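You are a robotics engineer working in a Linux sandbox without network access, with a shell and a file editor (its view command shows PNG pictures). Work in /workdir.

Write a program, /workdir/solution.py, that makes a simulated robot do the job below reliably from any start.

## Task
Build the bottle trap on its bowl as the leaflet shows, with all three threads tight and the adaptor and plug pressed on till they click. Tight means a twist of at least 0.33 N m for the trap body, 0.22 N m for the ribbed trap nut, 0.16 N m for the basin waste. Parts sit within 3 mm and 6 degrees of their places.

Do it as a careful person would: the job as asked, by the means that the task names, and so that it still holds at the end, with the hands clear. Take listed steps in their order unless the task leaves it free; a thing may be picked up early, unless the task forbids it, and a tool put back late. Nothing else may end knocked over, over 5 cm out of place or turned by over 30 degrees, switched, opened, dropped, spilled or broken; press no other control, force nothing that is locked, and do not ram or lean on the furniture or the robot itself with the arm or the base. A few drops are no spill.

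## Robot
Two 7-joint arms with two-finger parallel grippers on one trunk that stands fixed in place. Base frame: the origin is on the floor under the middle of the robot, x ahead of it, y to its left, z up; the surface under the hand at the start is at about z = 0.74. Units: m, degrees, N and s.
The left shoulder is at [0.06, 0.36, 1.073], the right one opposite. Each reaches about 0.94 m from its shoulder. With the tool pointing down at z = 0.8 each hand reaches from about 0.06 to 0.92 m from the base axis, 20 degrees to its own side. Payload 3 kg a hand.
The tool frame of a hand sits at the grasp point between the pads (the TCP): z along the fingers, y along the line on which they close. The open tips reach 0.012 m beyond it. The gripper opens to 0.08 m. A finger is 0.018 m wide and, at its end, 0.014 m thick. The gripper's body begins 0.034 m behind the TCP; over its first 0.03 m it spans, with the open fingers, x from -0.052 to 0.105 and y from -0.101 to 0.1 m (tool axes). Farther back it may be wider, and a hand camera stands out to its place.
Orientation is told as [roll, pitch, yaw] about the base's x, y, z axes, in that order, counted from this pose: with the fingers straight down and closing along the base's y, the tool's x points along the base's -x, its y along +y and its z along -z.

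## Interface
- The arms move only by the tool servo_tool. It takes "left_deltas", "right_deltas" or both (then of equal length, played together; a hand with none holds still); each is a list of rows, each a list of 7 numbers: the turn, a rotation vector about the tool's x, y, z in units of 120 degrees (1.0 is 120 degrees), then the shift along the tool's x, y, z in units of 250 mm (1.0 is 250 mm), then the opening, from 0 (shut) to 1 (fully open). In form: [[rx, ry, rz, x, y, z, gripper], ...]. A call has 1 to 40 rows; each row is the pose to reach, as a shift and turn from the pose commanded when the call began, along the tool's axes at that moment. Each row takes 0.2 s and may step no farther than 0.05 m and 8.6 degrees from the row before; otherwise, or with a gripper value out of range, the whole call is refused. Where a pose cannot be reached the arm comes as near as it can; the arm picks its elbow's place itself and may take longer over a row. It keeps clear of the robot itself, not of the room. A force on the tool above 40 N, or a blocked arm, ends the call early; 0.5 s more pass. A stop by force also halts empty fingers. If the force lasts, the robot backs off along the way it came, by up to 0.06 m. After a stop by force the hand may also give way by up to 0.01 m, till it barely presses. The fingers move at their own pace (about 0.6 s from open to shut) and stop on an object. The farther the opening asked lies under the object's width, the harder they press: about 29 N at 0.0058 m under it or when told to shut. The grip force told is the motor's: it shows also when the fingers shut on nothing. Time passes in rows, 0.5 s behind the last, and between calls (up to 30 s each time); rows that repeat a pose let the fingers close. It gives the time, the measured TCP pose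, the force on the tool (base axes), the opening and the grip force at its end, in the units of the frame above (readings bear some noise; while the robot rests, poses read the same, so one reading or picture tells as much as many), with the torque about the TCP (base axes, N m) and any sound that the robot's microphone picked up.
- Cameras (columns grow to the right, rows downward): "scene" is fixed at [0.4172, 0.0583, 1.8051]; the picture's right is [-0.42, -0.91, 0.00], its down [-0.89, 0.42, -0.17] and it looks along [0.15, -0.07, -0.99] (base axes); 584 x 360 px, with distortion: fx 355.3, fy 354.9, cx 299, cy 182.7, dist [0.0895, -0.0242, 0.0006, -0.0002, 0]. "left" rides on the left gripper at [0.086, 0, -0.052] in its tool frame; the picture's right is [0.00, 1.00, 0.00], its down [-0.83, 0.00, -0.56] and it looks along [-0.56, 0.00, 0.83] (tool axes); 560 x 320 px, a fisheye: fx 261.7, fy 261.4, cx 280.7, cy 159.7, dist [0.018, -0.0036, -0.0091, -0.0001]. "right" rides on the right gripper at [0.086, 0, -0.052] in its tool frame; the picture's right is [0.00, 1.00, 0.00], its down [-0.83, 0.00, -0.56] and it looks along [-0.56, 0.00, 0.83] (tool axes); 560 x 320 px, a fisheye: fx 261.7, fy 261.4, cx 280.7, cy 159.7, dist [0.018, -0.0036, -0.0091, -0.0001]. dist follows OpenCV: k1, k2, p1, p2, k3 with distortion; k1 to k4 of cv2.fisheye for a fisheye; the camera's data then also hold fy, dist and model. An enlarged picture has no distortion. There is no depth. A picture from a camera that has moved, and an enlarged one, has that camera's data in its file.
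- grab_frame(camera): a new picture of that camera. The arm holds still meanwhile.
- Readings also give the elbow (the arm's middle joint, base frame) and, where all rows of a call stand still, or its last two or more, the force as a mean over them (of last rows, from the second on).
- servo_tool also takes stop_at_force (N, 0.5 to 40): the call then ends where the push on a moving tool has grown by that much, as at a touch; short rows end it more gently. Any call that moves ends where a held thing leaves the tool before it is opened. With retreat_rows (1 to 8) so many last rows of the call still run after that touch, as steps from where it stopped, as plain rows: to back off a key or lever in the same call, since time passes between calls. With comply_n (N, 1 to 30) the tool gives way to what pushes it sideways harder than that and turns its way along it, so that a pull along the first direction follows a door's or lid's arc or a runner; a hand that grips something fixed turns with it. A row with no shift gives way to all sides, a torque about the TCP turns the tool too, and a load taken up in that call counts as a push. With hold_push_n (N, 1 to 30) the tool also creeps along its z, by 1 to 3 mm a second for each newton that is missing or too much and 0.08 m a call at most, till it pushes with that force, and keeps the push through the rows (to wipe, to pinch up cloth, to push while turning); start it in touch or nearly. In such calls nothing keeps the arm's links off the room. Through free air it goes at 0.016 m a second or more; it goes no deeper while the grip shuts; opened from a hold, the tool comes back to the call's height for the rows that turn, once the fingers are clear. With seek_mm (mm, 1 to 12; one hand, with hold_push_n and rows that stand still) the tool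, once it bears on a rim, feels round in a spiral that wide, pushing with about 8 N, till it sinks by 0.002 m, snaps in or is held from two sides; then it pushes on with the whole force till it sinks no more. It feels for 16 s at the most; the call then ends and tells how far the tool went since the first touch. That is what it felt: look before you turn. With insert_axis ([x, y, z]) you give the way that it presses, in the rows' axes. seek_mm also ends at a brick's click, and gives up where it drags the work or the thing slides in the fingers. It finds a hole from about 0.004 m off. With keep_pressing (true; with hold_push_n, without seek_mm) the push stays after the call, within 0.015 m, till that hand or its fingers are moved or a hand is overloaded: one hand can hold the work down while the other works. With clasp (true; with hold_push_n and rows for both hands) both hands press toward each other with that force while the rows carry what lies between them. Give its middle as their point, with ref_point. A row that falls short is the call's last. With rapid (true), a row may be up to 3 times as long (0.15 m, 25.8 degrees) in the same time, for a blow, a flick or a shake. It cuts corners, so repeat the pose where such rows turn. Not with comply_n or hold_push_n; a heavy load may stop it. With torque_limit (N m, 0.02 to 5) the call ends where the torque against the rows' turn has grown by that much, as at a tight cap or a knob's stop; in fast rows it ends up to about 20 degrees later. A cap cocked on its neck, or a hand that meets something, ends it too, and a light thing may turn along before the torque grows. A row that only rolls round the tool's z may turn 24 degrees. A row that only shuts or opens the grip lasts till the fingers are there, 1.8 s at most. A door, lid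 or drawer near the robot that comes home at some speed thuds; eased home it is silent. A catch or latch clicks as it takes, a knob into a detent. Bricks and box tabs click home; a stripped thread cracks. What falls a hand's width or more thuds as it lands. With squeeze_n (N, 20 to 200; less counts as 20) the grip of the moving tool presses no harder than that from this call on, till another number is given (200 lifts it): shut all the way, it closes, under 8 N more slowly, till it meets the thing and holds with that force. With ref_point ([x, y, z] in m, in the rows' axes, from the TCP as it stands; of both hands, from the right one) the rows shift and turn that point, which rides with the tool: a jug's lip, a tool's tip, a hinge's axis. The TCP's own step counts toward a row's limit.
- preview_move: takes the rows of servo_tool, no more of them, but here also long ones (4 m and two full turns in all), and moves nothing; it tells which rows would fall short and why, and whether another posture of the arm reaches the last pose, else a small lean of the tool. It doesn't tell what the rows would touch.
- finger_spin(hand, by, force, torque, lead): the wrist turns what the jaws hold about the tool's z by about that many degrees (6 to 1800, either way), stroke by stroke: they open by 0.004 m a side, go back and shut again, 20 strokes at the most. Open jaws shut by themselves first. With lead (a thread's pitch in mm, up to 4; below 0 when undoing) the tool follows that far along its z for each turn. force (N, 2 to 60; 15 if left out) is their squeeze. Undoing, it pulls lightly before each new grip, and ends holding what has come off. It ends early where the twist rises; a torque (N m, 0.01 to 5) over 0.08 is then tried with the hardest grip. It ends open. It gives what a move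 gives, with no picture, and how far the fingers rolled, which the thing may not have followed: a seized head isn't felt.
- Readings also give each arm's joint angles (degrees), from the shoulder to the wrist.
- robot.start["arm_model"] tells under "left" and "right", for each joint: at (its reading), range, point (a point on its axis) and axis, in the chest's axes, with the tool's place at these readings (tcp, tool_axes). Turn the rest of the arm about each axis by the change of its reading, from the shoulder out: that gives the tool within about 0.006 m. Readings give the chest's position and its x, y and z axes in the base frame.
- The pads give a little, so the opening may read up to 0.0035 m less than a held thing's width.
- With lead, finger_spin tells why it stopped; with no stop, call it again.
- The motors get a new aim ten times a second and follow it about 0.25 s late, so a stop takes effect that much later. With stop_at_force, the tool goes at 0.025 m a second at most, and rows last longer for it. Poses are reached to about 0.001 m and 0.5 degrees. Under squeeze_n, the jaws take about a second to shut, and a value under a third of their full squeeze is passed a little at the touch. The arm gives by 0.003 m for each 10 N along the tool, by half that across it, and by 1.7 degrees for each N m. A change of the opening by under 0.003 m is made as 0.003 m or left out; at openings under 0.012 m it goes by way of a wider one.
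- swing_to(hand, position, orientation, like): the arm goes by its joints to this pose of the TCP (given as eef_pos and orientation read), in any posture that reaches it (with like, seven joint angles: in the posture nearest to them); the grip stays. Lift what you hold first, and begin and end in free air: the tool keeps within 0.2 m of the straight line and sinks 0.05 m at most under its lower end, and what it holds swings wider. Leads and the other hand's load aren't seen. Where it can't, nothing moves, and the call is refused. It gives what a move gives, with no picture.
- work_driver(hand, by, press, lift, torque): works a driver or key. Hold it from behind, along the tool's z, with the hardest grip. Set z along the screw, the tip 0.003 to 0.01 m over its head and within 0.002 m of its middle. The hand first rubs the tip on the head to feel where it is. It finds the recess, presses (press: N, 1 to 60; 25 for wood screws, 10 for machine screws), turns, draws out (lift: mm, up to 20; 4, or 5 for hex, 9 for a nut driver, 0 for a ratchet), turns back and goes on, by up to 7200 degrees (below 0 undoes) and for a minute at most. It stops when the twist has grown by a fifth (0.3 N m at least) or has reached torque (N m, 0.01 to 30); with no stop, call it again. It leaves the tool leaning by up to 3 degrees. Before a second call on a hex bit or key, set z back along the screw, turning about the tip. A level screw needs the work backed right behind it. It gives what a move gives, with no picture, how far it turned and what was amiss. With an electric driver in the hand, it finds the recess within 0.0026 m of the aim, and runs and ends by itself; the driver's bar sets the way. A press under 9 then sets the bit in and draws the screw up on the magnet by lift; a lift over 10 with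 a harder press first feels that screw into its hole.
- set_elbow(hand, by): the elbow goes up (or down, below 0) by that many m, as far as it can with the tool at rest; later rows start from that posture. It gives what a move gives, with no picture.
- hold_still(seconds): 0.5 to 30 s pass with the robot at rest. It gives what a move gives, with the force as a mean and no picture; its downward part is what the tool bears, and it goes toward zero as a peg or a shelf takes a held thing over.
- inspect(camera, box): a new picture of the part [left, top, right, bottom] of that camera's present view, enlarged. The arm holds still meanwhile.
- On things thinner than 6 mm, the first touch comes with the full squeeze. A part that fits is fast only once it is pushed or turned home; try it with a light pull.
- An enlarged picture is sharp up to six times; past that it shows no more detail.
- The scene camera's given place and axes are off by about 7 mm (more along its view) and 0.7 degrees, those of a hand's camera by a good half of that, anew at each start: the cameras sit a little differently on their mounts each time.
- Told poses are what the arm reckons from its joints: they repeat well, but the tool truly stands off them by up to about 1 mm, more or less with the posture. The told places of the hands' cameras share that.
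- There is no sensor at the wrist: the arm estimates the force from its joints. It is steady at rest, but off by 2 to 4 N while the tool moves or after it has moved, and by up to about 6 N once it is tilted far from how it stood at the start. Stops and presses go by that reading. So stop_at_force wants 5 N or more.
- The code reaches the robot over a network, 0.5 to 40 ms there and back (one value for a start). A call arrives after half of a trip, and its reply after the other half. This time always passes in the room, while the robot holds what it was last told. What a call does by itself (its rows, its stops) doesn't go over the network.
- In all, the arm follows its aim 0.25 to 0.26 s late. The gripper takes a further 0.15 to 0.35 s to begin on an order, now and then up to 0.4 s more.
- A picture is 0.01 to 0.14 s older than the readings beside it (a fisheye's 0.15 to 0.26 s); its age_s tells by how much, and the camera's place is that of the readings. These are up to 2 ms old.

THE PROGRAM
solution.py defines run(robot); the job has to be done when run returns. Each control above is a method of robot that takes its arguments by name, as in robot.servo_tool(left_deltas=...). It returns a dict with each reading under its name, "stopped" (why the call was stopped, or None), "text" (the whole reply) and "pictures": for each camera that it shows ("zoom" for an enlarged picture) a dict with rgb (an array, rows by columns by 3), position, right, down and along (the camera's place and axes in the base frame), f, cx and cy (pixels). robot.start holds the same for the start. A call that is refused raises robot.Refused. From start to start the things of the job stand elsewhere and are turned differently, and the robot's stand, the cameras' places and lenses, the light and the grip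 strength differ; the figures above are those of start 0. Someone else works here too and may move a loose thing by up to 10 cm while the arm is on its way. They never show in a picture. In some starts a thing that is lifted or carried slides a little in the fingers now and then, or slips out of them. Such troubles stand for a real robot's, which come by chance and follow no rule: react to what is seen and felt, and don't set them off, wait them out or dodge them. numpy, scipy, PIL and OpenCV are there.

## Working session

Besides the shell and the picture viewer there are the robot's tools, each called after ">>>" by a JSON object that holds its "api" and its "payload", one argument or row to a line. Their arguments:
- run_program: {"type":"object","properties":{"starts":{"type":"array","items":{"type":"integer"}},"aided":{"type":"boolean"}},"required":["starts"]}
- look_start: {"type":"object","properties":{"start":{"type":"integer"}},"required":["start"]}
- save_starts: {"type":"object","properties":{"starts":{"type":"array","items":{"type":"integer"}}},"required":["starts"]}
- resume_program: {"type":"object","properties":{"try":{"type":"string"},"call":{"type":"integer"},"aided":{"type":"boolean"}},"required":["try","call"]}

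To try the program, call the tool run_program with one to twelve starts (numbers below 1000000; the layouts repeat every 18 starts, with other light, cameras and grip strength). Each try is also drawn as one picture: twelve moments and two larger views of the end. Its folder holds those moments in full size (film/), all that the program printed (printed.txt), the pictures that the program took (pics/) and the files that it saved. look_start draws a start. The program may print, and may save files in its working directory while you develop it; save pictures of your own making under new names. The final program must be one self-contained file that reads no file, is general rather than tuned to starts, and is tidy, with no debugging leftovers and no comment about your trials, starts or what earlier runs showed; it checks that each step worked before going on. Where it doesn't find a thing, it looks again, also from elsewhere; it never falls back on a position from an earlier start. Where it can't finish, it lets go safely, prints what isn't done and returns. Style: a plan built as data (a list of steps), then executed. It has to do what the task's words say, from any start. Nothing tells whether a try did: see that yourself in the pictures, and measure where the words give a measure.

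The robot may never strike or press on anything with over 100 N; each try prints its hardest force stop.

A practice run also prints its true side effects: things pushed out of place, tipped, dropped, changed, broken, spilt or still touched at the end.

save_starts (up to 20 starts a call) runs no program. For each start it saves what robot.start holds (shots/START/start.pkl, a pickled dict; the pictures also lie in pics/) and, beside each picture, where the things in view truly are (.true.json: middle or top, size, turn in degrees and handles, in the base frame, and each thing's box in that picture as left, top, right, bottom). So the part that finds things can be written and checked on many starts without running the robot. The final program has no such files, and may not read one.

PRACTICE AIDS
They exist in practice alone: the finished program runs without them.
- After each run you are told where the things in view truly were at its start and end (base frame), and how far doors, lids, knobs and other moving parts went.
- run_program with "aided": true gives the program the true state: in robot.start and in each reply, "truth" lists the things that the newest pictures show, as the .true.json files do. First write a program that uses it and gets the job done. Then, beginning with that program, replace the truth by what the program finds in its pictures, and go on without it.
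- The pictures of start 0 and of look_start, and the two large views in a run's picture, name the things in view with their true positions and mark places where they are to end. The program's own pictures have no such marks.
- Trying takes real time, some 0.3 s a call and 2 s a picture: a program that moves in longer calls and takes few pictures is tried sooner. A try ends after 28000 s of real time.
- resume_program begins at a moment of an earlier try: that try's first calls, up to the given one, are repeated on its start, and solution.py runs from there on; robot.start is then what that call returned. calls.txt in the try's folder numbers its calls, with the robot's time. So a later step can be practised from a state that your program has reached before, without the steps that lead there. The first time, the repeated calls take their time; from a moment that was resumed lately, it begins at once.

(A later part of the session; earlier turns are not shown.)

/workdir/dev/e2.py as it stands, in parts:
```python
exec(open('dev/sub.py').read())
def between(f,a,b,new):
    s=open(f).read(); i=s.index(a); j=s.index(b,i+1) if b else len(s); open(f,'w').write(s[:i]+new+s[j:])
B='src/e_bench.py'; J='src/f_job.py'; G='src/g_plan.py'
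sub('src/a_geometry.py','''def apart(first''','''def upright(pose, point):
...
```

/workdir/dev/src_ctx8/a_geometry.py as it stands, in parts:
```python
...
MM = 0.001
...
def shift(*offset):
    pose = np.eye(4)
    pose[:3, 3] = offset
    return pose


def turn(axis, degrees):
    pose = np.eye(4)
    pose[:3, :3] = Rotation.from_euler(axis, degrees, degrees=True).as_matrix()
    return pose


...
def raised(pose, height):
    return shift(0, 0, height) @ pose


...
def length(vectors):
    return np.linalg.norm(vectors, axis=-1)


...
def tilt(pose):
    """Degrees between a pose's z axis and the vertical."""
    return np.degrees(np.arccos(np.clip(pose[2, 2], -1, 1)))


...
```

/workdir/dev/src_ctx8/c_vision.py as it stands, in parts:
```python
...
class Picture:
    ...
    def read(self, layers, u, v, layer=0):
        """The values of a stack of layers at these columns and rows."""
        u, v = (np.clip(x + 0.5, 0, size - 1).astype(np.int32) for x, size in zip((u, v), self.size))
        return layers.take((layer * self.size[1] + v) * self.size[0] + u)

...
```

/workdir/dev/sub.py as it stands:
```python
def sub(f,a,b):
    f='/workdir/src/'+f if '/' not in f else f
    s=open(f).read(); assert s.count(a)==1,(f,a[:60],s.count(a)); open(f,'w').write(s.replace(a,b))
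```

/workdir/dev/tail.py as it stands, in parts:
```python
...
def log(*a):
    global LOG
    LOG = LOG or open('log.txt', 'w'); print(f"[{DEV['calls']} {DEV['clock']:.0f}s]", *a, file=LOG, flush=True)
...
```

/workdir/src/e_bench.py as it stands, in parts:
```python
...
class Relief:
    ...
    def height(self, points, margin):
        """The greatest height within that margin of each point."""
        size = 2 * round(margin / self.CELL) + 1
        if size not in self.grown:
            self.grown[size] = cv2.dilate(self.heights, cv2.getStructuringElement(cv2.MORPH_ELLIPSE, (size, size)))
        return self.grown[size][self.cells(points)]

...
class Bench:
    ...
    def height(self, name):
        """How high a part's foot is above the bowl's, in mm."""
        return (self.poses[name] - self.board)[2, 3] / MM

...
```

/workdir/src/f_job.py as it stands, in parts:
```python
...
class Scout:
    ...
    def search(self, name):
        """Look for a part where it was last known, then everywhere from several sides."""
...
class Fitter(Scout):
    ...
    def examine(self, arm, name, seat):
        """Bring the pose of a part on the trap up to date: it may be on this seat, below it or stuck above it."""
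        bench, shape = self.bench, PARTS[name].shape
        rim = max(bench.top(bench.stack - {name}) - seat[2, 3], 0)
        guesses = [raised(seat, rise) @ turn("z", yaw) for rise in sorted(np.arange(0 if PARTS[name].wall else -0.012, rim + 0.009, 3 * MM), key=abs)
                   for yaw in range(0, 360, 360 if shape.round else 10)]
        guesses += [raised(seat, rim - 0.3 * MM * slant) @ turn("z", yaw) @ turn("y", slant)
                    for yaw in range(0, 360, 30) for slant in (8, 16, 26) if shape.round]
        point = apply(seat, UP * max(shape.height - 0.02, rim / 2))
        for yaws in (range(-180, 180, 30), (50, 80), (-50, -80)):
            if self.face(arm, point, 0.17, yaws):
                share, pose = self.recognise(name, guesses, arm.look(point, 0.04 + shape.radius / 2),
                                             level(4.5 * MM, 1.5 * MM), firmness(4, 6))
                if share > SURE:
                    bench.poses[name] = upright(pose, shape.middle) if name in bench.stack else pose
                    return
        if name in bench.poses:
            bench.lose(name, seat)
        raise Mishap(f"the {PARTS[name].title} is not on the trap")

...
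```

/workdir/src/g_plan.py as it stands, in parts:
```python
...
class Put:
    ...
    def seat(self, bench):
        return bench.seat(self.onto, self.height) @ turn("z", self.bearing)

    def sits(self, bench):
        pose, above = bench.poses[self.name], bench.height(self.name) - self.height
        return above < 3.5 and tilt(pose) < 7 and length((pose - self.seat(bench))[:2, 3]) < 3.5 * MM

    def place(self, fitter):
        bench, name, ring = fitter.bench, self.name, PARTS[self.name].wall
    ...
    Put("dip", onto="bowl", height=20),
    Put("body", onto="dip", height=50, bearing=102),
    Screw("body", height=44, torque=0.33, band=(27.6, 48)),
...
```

```bash
cd /workdir && cat > dev/r19.py <<'E'
import re,glob,numpy as np
for f in sorted(glob.glob('runs/0[34][0-9]*/log.txt')):
    T=open(f).read()
    m=re.search(r'=== \d+ screw the trap body.*?(?=\n[^\n]*=== \d+ put the inlet)',T,re.S)
    if not m: continue
    s=m[0]; y=re.findall(r'_body share.*?yaw (-?[\d.]+)',s); est=re.findall(r'done:.*?yaw (-?[\d.]+)',s)
    tz=re.findall(r'(?:servo2|hold_0) .*?\[[^\]]*\] \[([^\]]*)\] w5\d.\d g[1-9]\d .*?Tz(-?[\d.]+)',s)
    later=re.findall(r'_body share.*?yaw (-?[\d.]+)',T[m.end():])[:1]
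    print(f[5:-8],y,later,'steps',len([t for t in tz]),[t[1] for t in tz[:2]+tz[-2:]])
E
python3 dev/r19.py | tail -42
```

```text
036_start202 ['103.0', '-90.0'] ['-92.0'] steps 7 ['-0.17', '-0.12', '-0.94', '-0.83']
036_start203 ['102.0', '-89.0'] ['-90.0'] steps 4 ['0.06', '-0.11', '-0.57', '-0.51']
036_start204 ['102.0', '-88.0'] ['-91.0'] steps 6 ['-0.28', '-0.35', '-0.87', '-0.79']
036_start206 ['103.0', '-86.0'] ['-88.0'] steps 7 ['-0.02', '0.03', '-0.60', '-0.52']
036_start210 ['103.0', '-86.0'] ['-90.0'] steps 7 ['-0.16', '-0.06', '-0.71', '-0.65']
036_start212 ['102.0', '-85.0'] ['-93.0'] steps 11 ['-0.20', '-0.23', '-0.70', '-0.68']
036_start213 ['103.0', '-86.0'] ['-90.0'] steps 7 ['0.18', '0.04', '-0.68', '-0.58']
036_start214 ['102.0', '-89.0', '-89.0', '-86.0'] ['-89.0'] steps 6 ['-0.02', '-0.03', '-0.54', '-0.50']
036_start215 ['102.0', '-85.0'] ['-90.0'] steps 7 ['0.13', '0.01', '-0.47', '-0.40']
038_start216 ['101.0', '-91.0', '-91.0', '-90.0'] ['-91.0'] steps 5 ['-0.06', '-0.08', '-0.64', '-0.59']
038_start217 ['102.0', '-89.0'] ['-91.0'] steps 5 ['-0.08', '-0.11', '-0.75', '-0.67']
038_start218 ['102.0', '-90.0', '-90.0', '-91.0'] ['-90.0'] steps 4 ['0.17', '-0.24', '-0.67', '-0.58']
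038_start219 ['101.0', '-86.0'] ['-91.0'] steps 8 ['-0.20', '-0.22', '-0.74', '-0.67']
038_start220 ['102.0', '-86.0'] ['-91.0'] steps 8 ['-0.01', '0.01', '-0.57', '-0.49']
038_start221 ['102.0', '-89.0'] ['-91.0'] steps 5 ['0.05', '-0.05', '-0.73', '-0.65']
038_start222 ['102.0', '-91.0'] ['-91.0'] steps 4 ['-0.13', '-0.24', '-0.67', '-0.61']
038_start223 ['102.0', '-89.0'] ['-90.0'] steps 4 ['0.13', '0.01', '-0.40', '-0.32']
038_start224 ['102.0', '-85.0'] ['-90.0'] steps 7 ['-0.11', '-0.11', '-0.67', '-0.60']
038_start225 ['102.0', '-90.0'] ['-93.0'] steps 6 ['-0.25', '-0.20', '-0.90', '-0.81']
038_start226 ['100.0', '-89.0'] ['-93.0'] steps 6 ['-0.03', '0.07', '-0.57', '-0.51']
038_start227 ['101.0', '-90.0'] ['-92.0'] steps 5 ['-0.15', '-0.23', '-0.73', '-0.69']
039_start228 ['102.0', '-90.0', '-90.0', '-89.0'] ['-92.0'] steps 6 ['0.07', '0.16', '-0.49', '-0.41']
039_start229 ['102.0', '-90.0'] ['-91.0'] steps 4 ['-0.00', '-0.28', '-0.67', '-0.60']
039_start230 ['103.0', '-88.0'] ['-90.0'] steps 6 ['-0.12', '-0.15', '-0.77', '-0.71']
039_start231 ['102.0', '-86.0'] ['-90.0'] steps 6 ['-0.12', '0.01', '-0.64', '-0.57']
039_start232 ['101.0', '-88.0'] ['-92.0'] steps 7 ['0.03', '0.01', '-0.66', '-0.56']
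039_start233 ['102.0', '-85.0'] ['-89.0'] steps 8 ['-0.06', '-0.05', '-0.67', '-0.60']
039_start237 ['102.0', '-89.0'] ['-92.0'] steps 6 ['-0.00', '-0.03', '-0.81', '-0.72']
039_start238 ['103.0', '-88.0'] ['-89.0'] steps 4 ['0.05', '-0.13', '-0.51', '-0.45']
039_start241 ['102.0', '-89.0'] ['-90.0'] steps 4 ['-0.04', '-0.22', '-0.56', '-0.49']
039_start242 ['102.0', '-87.0'] ['-91.0'] steps 8 ['-0.02', '-0.06', '-0.68', '-0.61']
044_start243 ['100.0', '-91.0'] ['-95.0'] steps 7 ['0.05', '0.07', '-0.55', '-0.50']
044_start244 ['103.0', '-86.0'] ['-90.0'] steps 7 ['-0.12', '-0.16', '-0.80', '-0.71']
044_start245 ['102.0', '-89.0'] ['-92.0'] steps 6 ['-0.04', '-0.02', '-0.74', '-0.66']
044_start246 ['103.0', '-88.0'] ['-89.0'] steps 4 ['-0.14', '-0.36', '-0.71', '-0.62']
044_start247 ['102.0', '-84.0'] ['-89.0'] steps 7 ['0.09', '-0.09', '-0.62', '-0.53']
044_start248 ['102.0', '-88.0'] ['-93.0'] steps 8 ['-0.07', '0.09', '-0.65', '-0.59']
044_start249 ['102.0', '-86.0'] ['-91.0'] steps 7 ['-0.09', '-0.13', '-0.73', '-0.62']
044_start250 ['102.0', '-89.0', '-89.0', '-86.0'] ['-90.0'] steps 7 ['-0.05', '-0.00', '-0.59', '-0.51']
044_start251 ['102.0', '-90.0'] ['-90.0'] steps 5 ['-0.03', '-0.12', '-0.71', '-0.65']
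044_start253 ['103.0', '-87.0'] ['-90.0'] steps 7 ['-0.00', '0.06', '-0.62', '-0.54']
044_start260 ['101.0', '-89.0'] ['-89.0'] steps 5 ['0.14', '0.09', '-0.46', '-0.40']
```

```bash
cd /workdir && python3 - <<'E'
exec(open('dev/sub.py').read())
sub('f_job.py','''        guesses += [raised(seat, rim - 0.3 * MM * slant) @ turn("z", yaw) @ turn("y", slant)
                    for yaw in range(0, 360, 30) for slant in (8, 16, 26) if shape.round]
''','''        guesses += [raised(seat, rim - 4 * MM) @ turn("z", yaw) @ shift(aside * MM, 0, 0) @ turn("y", slant) for yaw in range(0, 360, 30)
                    for slant, aside in ((8, 0), (16, 1), (26, 3), (36, 6), (46, 9)) if shape.round]
''')
sub('g_plan.py','''        pose, above = bench.poses[self.name], bench.height(self.name) - self.height
        return above < 3.5 and tilt(pose) < 7 and length((pose - self.seat(bench))[:2, 3]) < 3.5 * MM
''','''        pose, above = bench.poses[self.name], bench.height(self.name) - self.height
        aside = min(length((pose - bench.poses[under])[:2, 3]) for under in (self.onto, "bowl"))
        return above < 3.5 and tilt(pose) < 7 and aside < 3.5 * MM
''')
sub('g_plan.py','bearing=102','bearing=103')
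E
./build.sh tail; awk '$2>150 && $2<158' runs/044_start252/calls.txt;  awk '$2>545 && $2<552' runs/044_start251/calls.txt
```

```text
1855 solution.py
67 150.3 s servo_tool
68 153.9 s servo_tool
69 156.3 s servo_tool
70 156.3 s inspect
208 545.7 s servo_tool
209 547.1 s servo_tool
210 549.9 s servo_tool
211 549.9 s inspect
```

```bash
cd /workdir && ls && cat dev/cfg.json && wc -l src/* solution.py && cat build.sh
```

```text
__pycache__
base0.py
base1.py
build.sh
dev
last.sh
m1.py
mont.py
pics
runs
shots
solution.py
src
start0
view
{"mishaps":16,"keep":1,"resume":{},"prove":1}
   232 src/a_geometry.py
    58 src/b_parts.py
   260 src/c_vision.py
   218 src/d_arms.py
   158 src/e_bench.py
   590 src/f_job.py
   225 src/g_plan.py
  1855 solution.py
  3596 total
#!/bin/bash
# build.sh [dev]: concatenates src/*.py (+ dev/tail.py) into solution.py
cd /workdir; python3 - "$@" <<'P'
import glob,sys
fs=sorted(glob.glob('src/[a-z]_*.py'))+(['dev/'+a+'.py' for a in sys.argv[1:]])
open('solution.py','w').write('\n\n\n'.join(open(f).read().strip('\n') for f in fs)+'\n')
P
python3 -m py_compile solution.py && wc -l solution.py; python3 -m pyflakes solution.py 2>/dev/null | head
```

```bash
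cd /workdir && cat src/g_plan.py
```

```text
# ---------------------------------------------------------------- the plan (heights in mm above the bowl's foot)

@dataclass(frozen=True)
class Survey:
    name = None

    def __str__(self):
        return "find the board and the parts"

    def do(self, fitter):
        fitter.survey()


@dataclass(frozen=True)
class Clear:
    """Move the parts that the growing trap would wall in, and those that its outlet would sweep away:
    it passes within radius of the bowl's axis, above height."""
    radius: float
    height: float
    name = None

    def __str__(self):
        return "make room round the bowl"

    def in_the_way(self, fitter):
        foresight = copy(fitter)
        bench = foresight.bench = deepcopy(fitter.bench)
        for step in [step for step in PLAN if isinstance(step, Put)]:
            points = apply(inverse(bench.board), bench.skin(step.name)) / MM
            swept = np.any((length(points[:, :2]) < self.radius) & (points[:, 2] > self.height))
            if swept or not (foresight.choose(step.name) or foresight.choose(step.name, flipping=True)):
                yield step.name
            bench.poses[step.name] = bench.seat("bowl", step.height) @ turn("z", -90)

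    def do(self, fitter):
        for name in PARTS:
            if name not in fitter.bench.poses:
                fitter.search(name)
        for name in list(self.in_the_way(fitter)):
            fitter.put_aside(fitter.pick(name))


@dataclass(frozen=True)
class Put:
    """Set a part onto another, with its foot at height; it may slide the last mm of fall by itself.
    A part that isn't round points bearing degrees left of ahead."""
    name: str
    onto: str
    height: float
    fall: float = 3.5
    bearing: float = 0

    def __str__(self):
        return f"put the {PARTS[self.name].title} onto the {PARTS[self.onto].title}"

    def seat(self, bench):
        return bench.seat(self.onto, self.height) @ turn("z", self.bearing)

    def sits(self, bench):
        pose, above = bench.poses[self.name], bench.height(self.name) - self.height
        aside = min(length((pose - bench.poses[under])[:2, 3]) for under in (self.onto, "bowl"))
        return above < 3.5 and tilt(pose) < 7 and aside < 3.5 * MM

    def place(self, fitter):
        bench, name, ring = fitter.bench, self.name, PARTS[self.name].wall
        if bench.on_trap(bench.poses.get(name, bench.hints.get(name)), 0.02 if name in bench.poses else 0.06):
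            with suppress(Mishap):
                fitter.examine(fitter.nearest(bench.board[:3, 3]), name, self.seat(bench))
        if not (bench.on_trap(bench.poses.get(name)) and (ring or self.sits(bench))):
            arm = fitter.fetch(name, self.seat(bench))
            fitter.set_down(arm, self.seat(bench), self.fall * MM, self.onto)
            fitter.examine(arm, name, self.seat(bench))
        if ring and not self.sits(bench):
            fitter.examine(fitter.settle(name, self.seat(bench)), name, self.seat(bench))
        if not self.sits(bench):
            raise Mishap(f"the {PARTS[name].title} does not sit right")

    def do(self, fitter):
        self.place(fitter)
        fitter.bench.mount(self.name, self.height)


@dataclass(frozen=True)
class Prove:
    """The ends of a part look alike, but only its top grips what goes onto it. So if it has toppled, make that
    trial: with a grip, hold the part at band to get the two apart again; with none, turn it over."""
    name: str
    trial: Put
    band: tuple

    def __str__(self):
        return f"make sure that the {PARTS[self.name].title} is the right way up"

    def do(self, fitter):
        bench, name = fitter.bench, self.name
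        if name not in bench.toppled:
            return
        self.trial.place(fitter)
        gripped = bench.height(self.trial.name) > self.trial.height - 6
        if gripped:
            fitter.steady(name, self.band)
        arm = fitter.pick(self.trial.name)
        fitter.put_aside(arm)
        fitter.park(arm)
        fitter.free_hands()
        fitter.examine(arm, name, bench.poses[name])
        if not gripped:
            arm = fitter.pick(name)
            arm.load.pose = arm.load.pose @ PARTS[name].shape.flip
            fitter.hand_over(arm)
            raise Mishap(f"the {PARTS[name].title} was upside down")


@dataclass(frozen=True)
class Screw:
    """Turn a part down to height, then take it at band and tighten it to torque (N m) and a margin for the reading.
    The other hand holds the part that is named in against."""
    name: str
    height: float
    torque: float
    band: tuple
    against: str = None

    def __str__(self):
        return f"screw the {PARTS[self.name].title} tight"

    def do(self, fitter):
        bench, name, part = fitter.bench, self.name, PARTS[self.name]
        if self.against:
            fitter.steady(self.against, (21, 9))
        for margin in (0.15, 0.15, 0.13, 0.11, 0.09):
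            arm, grip = fitter.stand_over(name, bench.poses[name], fitter.free_arms(), all_round(part.top))
            fitter.examine(arm, name, bench.poses[name])
            fitter.straddle(arm, name, bench.poses[name], grip)
            snug = "twist" in arm.spin(by=1500, force=15, torque=1.25 * self.torque + 0.02, lead=2.5)["text"]
            arm.rise(0.05)
            fitter.examine(arm, name, bench.poses[name])
            if not snug or bench.height(name) > self.height + 2.5:
                continue
            pose = bench.poses[name]
            grips = all_round(self.band) if part.shape.round else [Grip(self.band, side * pose[:3, 1]) for side in (1, -1)]
            arm, grip = fitter.stand_over(name, pose, [arm], grips)
            fitter.straddle(arm, name, pose, grip)
            fitter.clasp(arm, name, grip)
            tight = fitter.tighten(arm, self.torque + margin)
            arm.set_jaws(grip.opening)
            arm.rise(HOVER)
            if tight:
                bench.mount(name, self.height)
                if self.against:
                    fitter.park(arm)
                    fitter.back_off(fitter.other(arm))
                return
        raise Mishap(f"the {part.title} does not get tight")


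@dataclass(frozen=True)
class Press:
    """Push a part down to height till it clicks, with the fingertips that many mm apart."""
    name: str
    height: float
    opening: float

    def __str__(self):
        return f"press the {PARTS[self.name].title} on till it clicks"

    def do(self, fitter):
        bench, name = fitter.bench, self.name
        arm, grip = fitter.stand_over(name, bench.poses[name], fitter.arms, all_round(PARTS[name].top))
        fitter.examine(arm, name, bench.poses[name])
        depth = (bench.height(name) - self.height + 22) * MM
        if "snap" in fitter.push(arm, name, bench.poses[name], grip, self.opening * MM, depth, 33)["text"]:
            bench.clicked.add(name)
        fitter.examine(arm, name, bench.poses[name])
        if name not in bench.clicked or bench.height(name) > self.height + 2.5:
            raise Mishap(f"the {PARTS[name].title} did not click home")
        bench.mount(name, self.height)


PLAN = [
    Survey(),
    Clear(radius=80, height=53),
    Put("seal", onto="bowl", height=40),
    Put("dip", onto="bowl", height=20),
    Put("body", onto="dip", height=50, bearing=103),
    Screw("body", height=44, torque=0.33, band=(27.6, 48)),
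    Put("pipe", onto="body", height=68, fall=12),
    Prove("pipe", trial=Put("adaptor", onto="pipe", height=149), band=(16, 66)),
    Put("cone", onto="pipe", height=120),
    Put("slip", onto="pipe", height=125),
    Put("nut", onto="pipe", height=117, fall=15),
    Screw("nut", height=111, torque=0.22, band=(24.4, 13)),
    Put("adaptor", onto="pipe", height=149),
    Press("adaptor", height=138, opening=36),
    Put("waste", onto="adaptor", height=167),
    Screw("waste", height=160, torque=0.16, band=(29.1, 45), against="adaptor"),
    Put("plug", onto="waste", height=185),
    Press("plug", height=184, opening=0),
]
ATTEMPTS = 8


def run(robot):
    fitter, done, failures = Fitter(robot), [], Counter()
    while len(done) < len(PLAN):
        step = PLAN[len(done)]
        fitter.setbacks = failures[step]
        if failures[step] == ATTEMPTS:
            break
        try:
            fitter.free_hands()
            step.do(fitter)
            done.append(step)
        except Mishap as mishap:
            print(f"While trying to {step}: {mishap}.")
            failures[step] += 1
            if isinstance(mishap, Drop):
                fitter.bench.lose(mishap.name, mishap.pose)
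            while done and done[-1].name and done[-1].name not in fitter.bench.stack:
                done.pop()
    fitter.finish()
    for step in PLAN[len(done):]:
        print(f"Not done: {step}.")
    if len(done) == len(PLAN):
        print("The bottle trap is built.")
```

```bash
cd /workdir && sed -n 1,330p src/f_job.py
```

```text
# ---------------------------------------------------------------- getting about and finding things

HOVER = 0.07
SURE = 0.5
ROOMY, TIGHT = 6 * MM, 2 * MM


def headings(step=15):
    return [turn("z", bearing)[:3, 1] for bearing in range(0, 360, step)]


def all_round(band, lean=0):
    return [Grip(band, across, lean) for across in headings()]


class Scout:
    """Moves the arms over the bench and keeps the bench up to date with what their cameras see."""

    def __init__(self, robot):
        self.arms, self.bench = [Arm(robot, "left"), Arm(robot, "right")], Bench()
        self.chance, self.setbacks = np.random.default_rng(0), 0

    def other(self, arm):
        return self.arms[arm is self.arms[0]]

    def free_arms(self):
        return [arm for arm in self.arms if not arm.engaged]

    def nearest(self, point):
        return min(self.free_arms(), key=lambda arm: length(arm.linkage.points[1] - point))

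    def holder(self, arm):
        """The points of the other hand, if that is holding the work."""
        other = self.other(arm)
        return [apply(other.pose, gripper(other.width))] if other.engaged else []

    def cruise(self, arm, goal):
        """Go up, over all that is in the way, and down to the goal, turning as the joints allow."""
        (joints,), (strain,) = arm.linkage.solve([goal])
        if np.isinf(strain):
            raise Mishap(f"the {arm.side} arm can't reach there")
        count = 2 + int(max(apart(arm.aim, goal)[0] / 0.03, np.abs(joints - arm.joints).max() / 0.1))
        poses = arm.linkage.forward(np.linspace(arm.joints, joints, count))[0]
        poses[:, :3, 3] = np.linspace(arm.aim[:3, 3], goal[:3, 3], count)
        poses[0], poses[-1] = arm.aim, goal
        points = [gripper(arm.width)]
        if arm.load:
            points.append(apply(arm.load.pose, PARTS[arm.load.name].shape.skin))
        relief = self.bench.relief(floor=self.bench.top(self.bench.loose()), more=self.holder(arm))
        lacking = 0.015 - relief.clearance(poses, np.vstack(points), 0.02)
        rows_apart = np.abs(np.arange(count) - np.arange(count)[:, None])
        lifts = np.maximum(lacking - 0.02 * np.maximum(rows_apart - 1, 0), 0).max(1)
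        rows = [arm.aim]
        for pose in [*map(raised, poses, lifts), goal]:
            rows += arm.rows_to(pose, 0.04, rows[-1])
        if not arm.glide(rows[1:]):
            arm.glide(arm.rows_to(raised(arm.aim, 0.06), 0.02))
            arm.swing(raised(goal, lifts.max() + 0.06), joints)
            arm.move(goal)

    def park(self, arm):
        if not arm.engaged and not near(arm.pose, arm.home, 0.02, 10):
            self.cruise(arm, arm.home)

    def travel(self, arm, goal):
        self.park(self.other(arm))
        self.cruise(arm, goal)

    def rate(self, arm, poses, opening, meant=(), leeway=0.0, approach=UP * HOVER, margin=ROOMY):
        """The cost of each pose: infinite where the hand meets something or the arm can't go.

        The hand keeps the margin, a third of it from the parts that are meant, and may sink into things by leeway."""
        poses, points, others = np.array(poses), gripper(opening), self.bench.relief(meant, more=self.holder(arm))
        room = np.minimum(self.bench.relief().clearance(poses, points, margin / 3), others.clearance(poses, points, margin))
        free, costs = room + leeway > 1.5 * MM, np.full(len(poses), np.inf)
        if free.any():
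            poses = poses[free]
            strains = arm.linkage.solve(np.r_[poses, shift(*approach) @ poses])[1].reshape(2, -1)
            costs[free] = (strains.mean(0) + 2 * (others.clearance(poses, points, 16 * MM) + leeway < 0)
                           + [apart(arm.pose, pose)[1] / 200 for pose in poses]
                           + min(self.setbacks, 3) * self.chance.random(len(poses)))
        return costs

    def face(self, arm, point, distance, yaws=range(-180, 180, 30), leans=(0, 15, 30, 45), slant=34):
        """Bring the arm's camera to that distance from the point; tells whether it could."""
        for lean in leans:
            poses = [arm.viewpoint(point, distance, yaw, lean, slant) for yaw in yaws]
            costs = self.rate(arm, poses, arm.width, leeway=-0.01, approach=UP * 0.01)
            if np.isfinite(costs.min()):
                self.travel(arm, poses[costs.argmin()])
                return True
        return False

    def covers(self, name, point):
        """All that may hide the named part at this point: other parts, fingers and what they hold."""
        covers = self.bench.covers(name, point)
        for arm in self.arms:
            if length(arm.pose[:3, 3] - point) < 0.2:
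                covers.append((fingers(round(arm.width / MM)), arm.pose))
                if arm.load and arm.load.name != name:
                    covers.append((PARTS[arm.load.name].shape, arm.pose @ arm.load.pose))
        return covers

    def recognise(self, name, guesses, picture, offsets, stiffness):
        """The share and pose of a part's best match in a close picture. A ring must be of its colour."""
        part = PARTS[name]
        picture = picture.only(part, self.bench.wood()) if part.wall else picture
        return match(part.shape, guesses, picture, self.covers(name, guesses[0][:3, 3]), offsets, stiffness)

    def spot(self, arm, name, known, reach):
        """Look at a part from close by; gives its pose, or None if it isn't within reach of the known one."""
        shape = PARTS[name].shape
        picture = arm.look(apply(known, shape.middle), shape.radius + reach + 8 * MM)
        guesses = depths(shape, known, picture, reach)
        if PARTS[name].wall:
            guesses += [about(known[:3, 3], twist([0, 0, 0, *0.2 * axis])) @ known for axis in headings(45)]
        share, pose = self.recognise(name, guesses, picture, level(reach, 1.5 * MM), firmness(4, 6))
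        return pose if share > SURE else None

    def look_again(self, arm, name):
        """Bring a loose part's pose up to date; tells whether it is about where it was."""
        bench, known = self.bench, self.bench.poses[name]
        pose = self.spot(arm, name, known, 0.012)
        if pose is None:
            bench.lose(name, known)
            return False
        bench.note(name, pose)
        return near(known, bench.poses[name], 0.012, 12)

    def confirm(self, name):
        middle = self.bench.middle(name)
        if self.face(self.nearest(middle), middle, 0.14 + PARTS[name].shape.radius):
            self.look_again(self.nearest(middle), name)

    def find_bench(self):
        """Find the board and the leaflet from high above."""
        pictures = []
        for ahead, aside in ((0.45, 0.28), (0.55, 0.2), (0.38, 0.36)):
            for arm in self.arms:
                self.cruise(arm, shift(ahead, aside * arm.sign, 1.15) @ turn("y", 10) @ DOWN)
                pictures.append(arm.look_wide())
            share, board = find_board(pictures)
            if share > 0.35:
                self.bench.board, self.bench.leaflet = board, find_leaflet(pictures, board)[1]
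                self.bench.poses["bowl"] = board
                return
        raise Mishap("the board is not in sight")

    def calibrate(self, arm):
        """Find how the arm's camera sits, and the bowl, from views of the bowl from several sides."""
        bench, shape, mark = self.bench, PARTS["bowl"].shape, UP * 0.045
        views = ((0.3, 0, (0, 15, 30), 18), (0.19, -80, (0, 15, 30), 34), (0.19, -40, (30, 45), 34),
                 (0.17, 0, (0, 15, 30), 40), (0.19, 40, (20, 35), 28), (0.19, 80, (0, 15, 30), 34))
        pictures = [arm.look(apply(bench.board, mark), 0.055) for distance, yaw, leans, slant in views
                    if self.face(arm, apply(bench.board, mark), distance, [yaw], leans, slant)]
        for reach in (0.018, 0.006):
            matches = [(picture, *match(shape, depths(shape, bench.board, picture, reach), picture, [],
                                        level(reach, 1.5 * MM), firmness(5, 1))) for picture in pictures]
            sightings = [(picture, apply(pose, mark)) for picture, share, pose in matches if share > SURE]
            if len(sightings) < 3:
                self.find_bench()
                raise Mishap("the bowl is not in sight")
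            point = calibrate(arm.camera, sightings, apply(bench.board, mark)[2])
            bench.board = bench.poses["bowl"] = moved_to(bench.board, [*point[:2], bench.board[2, 3]])

    def scan(self, names, aims, distance, yaws, places):
        """Take pictures of the aims and hunt for these parts in them; gives those that are still missing."""
        bench, pictures = self.bench, []
        for aim in aims:
            arm = self.nearest(aim)
            pictures += [arm.look(aim, 0.48 * distance) for yaw in yaws if self.face(arm, aim, distance, [yaw], slant=26)]
        for upset in (False, True):
            for name in [name for name in names if name not in bench.poses]:
                part = PARTS[name]
                stances = [pose for pose in part.shape.resting([22, 158] * upset)
                           if (upset or (tilt(pose) < 1 if part.shape.round else 80 < tilt(pose) < 100))
                           and (part.foot or tilt(pose) < 91)]
                for share, pose in hunt(part, stances, pictures, places, bench.wood(), bench.taken)[:2]:
                    if share > 0.3 and name not in bench.poses:
                        bench.note(name, pose, 8)
                        if share < 0.55 or tilt(pose) > 8:
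                            self.confirm(name)
        return [name for name in names if name not in bench.poses]

    def scan_bench(self, names, yaw):
        aims = apply(self.bench.board, lattice([-0.05], [0.52, 0.32, 0.11, -0.11, -0.32, -0.52], [0]))
        places = apply(self.bench.board, lattice(span(-0.27, 0.27, 0.09), span(-0.54, 0.54, 0.09), [0]))
        return self.scan(names, aims, 0.45, [yaw], places)

    def search(self, name):
        """Look for a part where it was last known, then everywhere from several sides."""
        hint = self.bench.hints.get(name)
        if hint is not None and not self.scan([name], [hint[:3, 3]], 0.33, [-40, 40],
                                              apply(hint, lattice(*[span(-0.135, 0.135, 0.09)] * 2, [0]))):
            return
        if all(self.scan_bench([name], yaw) for yaw in self.chance.permutation([-45, 0, 45])):
            raise Mishap(f"the {PARTS[name].title} is not in sight")

    def survey(self):
        self.find_bench()
        for arm in self.arms[::-1]:
            self.calibrate(arm)
        missing = self.scan_bench([name for name in PARTS if name not in self.bench.poses], 0)
        if missing:
            self.scan_bench(missing, 45)


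# ---------------------------------------------------------------- handling the parts

class Fitter(Scout):
    """Picks parts up, sets them down and fastens them."""

    def grips(self, name, flipping, step):
        """The ways to take a loose part, the handiest first, each with the pose that it goes by."""
        part, pose = PARTS[name], self.bench.poses[name]
        poses = [pose] if part.foot else [pose, pose @ part.shape.flip]
        if part.wall and not (part.top and self.bench.on_peg(name)):
            kinds = [((0, 5), lean, side * part.wall) for lean in (0, 15, 30) for side in (1, -1)]
        elif flipping:
            kinds = [(part.foot, lean, 0) for lean in range(90, 271, 15) if part.foot]
        else:
            kinds = [(part.top, lean, 0) for lean in ((0, 15, 30) if part.wall else range(-90, 91, 15))]
        ways = [(Grip(band, across, lean, pinch), pose)
                for pose in poses for across in headings(step) for band, lean, pinch in kinds]
        return sorted([way for way in ways if Grip.suits(*way)], key=lambda way: Grip.awkwardness(*way))

    def keyed(self, name, seat):
        """Whether it matters which way a part points on this seat."""
        return not PARTS[name].shape.round and self.bench.on_trap(seat)

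    def placings(self, arm, name, held, seat, opening):
        """The cost and the tool's pose of the best way to set a held part on its seat. One that is laid on its side
        is best taken up again if its top points at the robot."""
        leeway = 0.01 * bool(PARTS[name].wall)
        if opening < 0.02:
            seat = moved_to(seat, [*seat[:2, 3], self.bench.relief().height(seat[:3, 3], 0.026) - 3 * MM])
        poses = [about(apply(seat, PARTS[name].shape.middle), turn("z", bearing)) @ seat @ inverse(held)
                 for bearing in range(0, 360, 360 if self.keyed(name, seat) else 15)]
        costs = self.rate(arm, poses, opening, self.bench.stack, leeway, UP * 0.09) + 10 * (poses @ held)[:, 0, 2]
        return costs.min(), poses[costs.argmin()]

    def choose(self, name, seat=None, flipping=False, margin=ROOMY):
        """The arm and grip that best take a part, and on to its seat if one is given; None if none do."""
        ways, onward = self.grips(name, flipping, 15 if margin == ROOMY else 5), {}
        for first in range(0, len(ways), 72):
            batch, choices = ways[first:first + 72], []
            for arm in self.free_arms():
                costs = self.rate(arm, [grip.on(pose) for grip, pose in batch], batch[0][0].opening, [name],
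                                  0.01 * bool(batch[0][0].pinch), margin=margin)
                for cost, (grip, pose) in zip(costs, batch):
                    kind = arm.side, grip.lean, grip.pinch, self.keyed(name, seat) and tuple(grip.across)
                    if np.isfinite(cost) and seat is not None and kind not in onward:
                        onward[kind] = self.placings(arm, name, inverse(grip.on(pose)) @ pose if kind[3] else grip.held(),
                                                     seat, grip.opening)[0]
                    choices.append((cost + onward.get(kind, 0) + grip.awkwardness(pose), arm, grip, pose))
            cost, arm, grip, pose = min(choices, key=lambda choice: choice[0])
            if np.isfinite(cost):
                self.bench.poses[name] = pose
                return arm, grip
        return None

    def lever(self, arm, name, grip):
        """Tip a ring that hugs its peg, so that the wall to be pinched stands clear."""
        pose, side = self.bench.poses[name], np.sign(grip.pinch)
        radius = PARTS[name].shape.solids[0].section[:, 0].mean()
        self.straddle(arm, name, pose, Grip((25, 5), grip.across))
        arm.set_jaws(2 * radius + MM)
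        hinge = moved_to(arm.aim @ DOWN, pose[:3, 3] - side * radius * grip.across)
        tipping = hinge @ turn("x", 6 * side) @ inverse(hinge)
        slip = shift(*-3 * MM * side * grip.across)
        arm.follow([tipping @ arm.aim, slip @ tipping @ arm.aim])
        arm.set_jaws(0.066)
        self.bench.poses[name] = slip @ hinge @ turn("x", 9 * side) @ inverse(hinge) @ pose
        arm.rise(0.025)
        arm.move(raised(grip.on(self.bench.poses[name]), HOVER))

    def straddle(self, arm, name, pose, grip):
        """From above, lower the open fingers round a part at this pose, or till they stand on what it lies on."""
        goal = grip.on(pose)
        arm.set_jaws(grip.opening)
        arm.move(raised(goal, 0.045))
        for _ in range(2):
            reply = arm.feel(goal, 5 if grip.pinch else 7)
            if arm.pose[2, 3] - goal[2, 3] < (9 if PARTS[name].wall else 2.5) * MM:
                if PARTS[name].wall and reply["stopped"]:
                    arm.follow([raised(arm.aim, -MM)])
                return
        arm.rise(0.05)
        raise Mishap(f"the fingers met something on their way to the {PARTS[name].title}")

    def clasp(self, arm, name, grip):
        """Shut the fingers on a part and check their width and their hold."""
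        arm.set_jaws(0, 20 if PARTS[name].wall else 200)
        low, high = (1.5, 8) if grip.pinch else (2 * grip.band[0] - 5, 2 * grip.band[0] + 3)
        if not low * MM < arm.width < high * MM or arm.squeeze < 6:
            arm.set_jaws(grip.opening)
            raise Mishap(f"the fingers missed the {PARTS[name].title}")

    def make_way(self, name):
        """Move the nearest neighbour of a part that no hand can take."""
        bench = self.bench
        gaps = {other: length(bench.middle(other) - bench.middle(name)) for other in bench.loose() if other != name}
        for other in sorted(gaps, key=gaps.get):
            if gaps[other] < 0.14 and self.choose(other):
                return self.put_aside(self.pick(other))
        bench.lose(name, bench.poses[name])
        raise Mishap(f"there is no way to take the {PARTS[name].title}")

    def pick(self, name, seat=None):
        """Take a part: if it can be done, so that it can go straight to its seat. Gives the arm."""
        bench = self.bench
        for _ in range(5):
            if name not in bench.poses:
                self.search(name)
            choice = next(filter(None, (self.choose(name, goal, flipping, margin) for margin in (ROOMY, TIGHT)
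                                        for goal, flipping in ((seat, False), (None, False), (None, True)))), None)
            if choice is None:
                self.make_way(name)
                continue
            arm, grip = choice
            self.travel(arm, raised(grip.on(bench.poses[name]), HOVER))
            arm.set_jaws(0.066 if grip.pinch else grip.opening)
            if not self.look_again(arm, name):
                continue
            if name == "seal" and bench.on_peg(name):
                self.lever(arm, name, grip)
                if not self.look_again(arm, name) or bench.on_peg(name):
                    continue
            pose = bench.poses[name]
            try:
```

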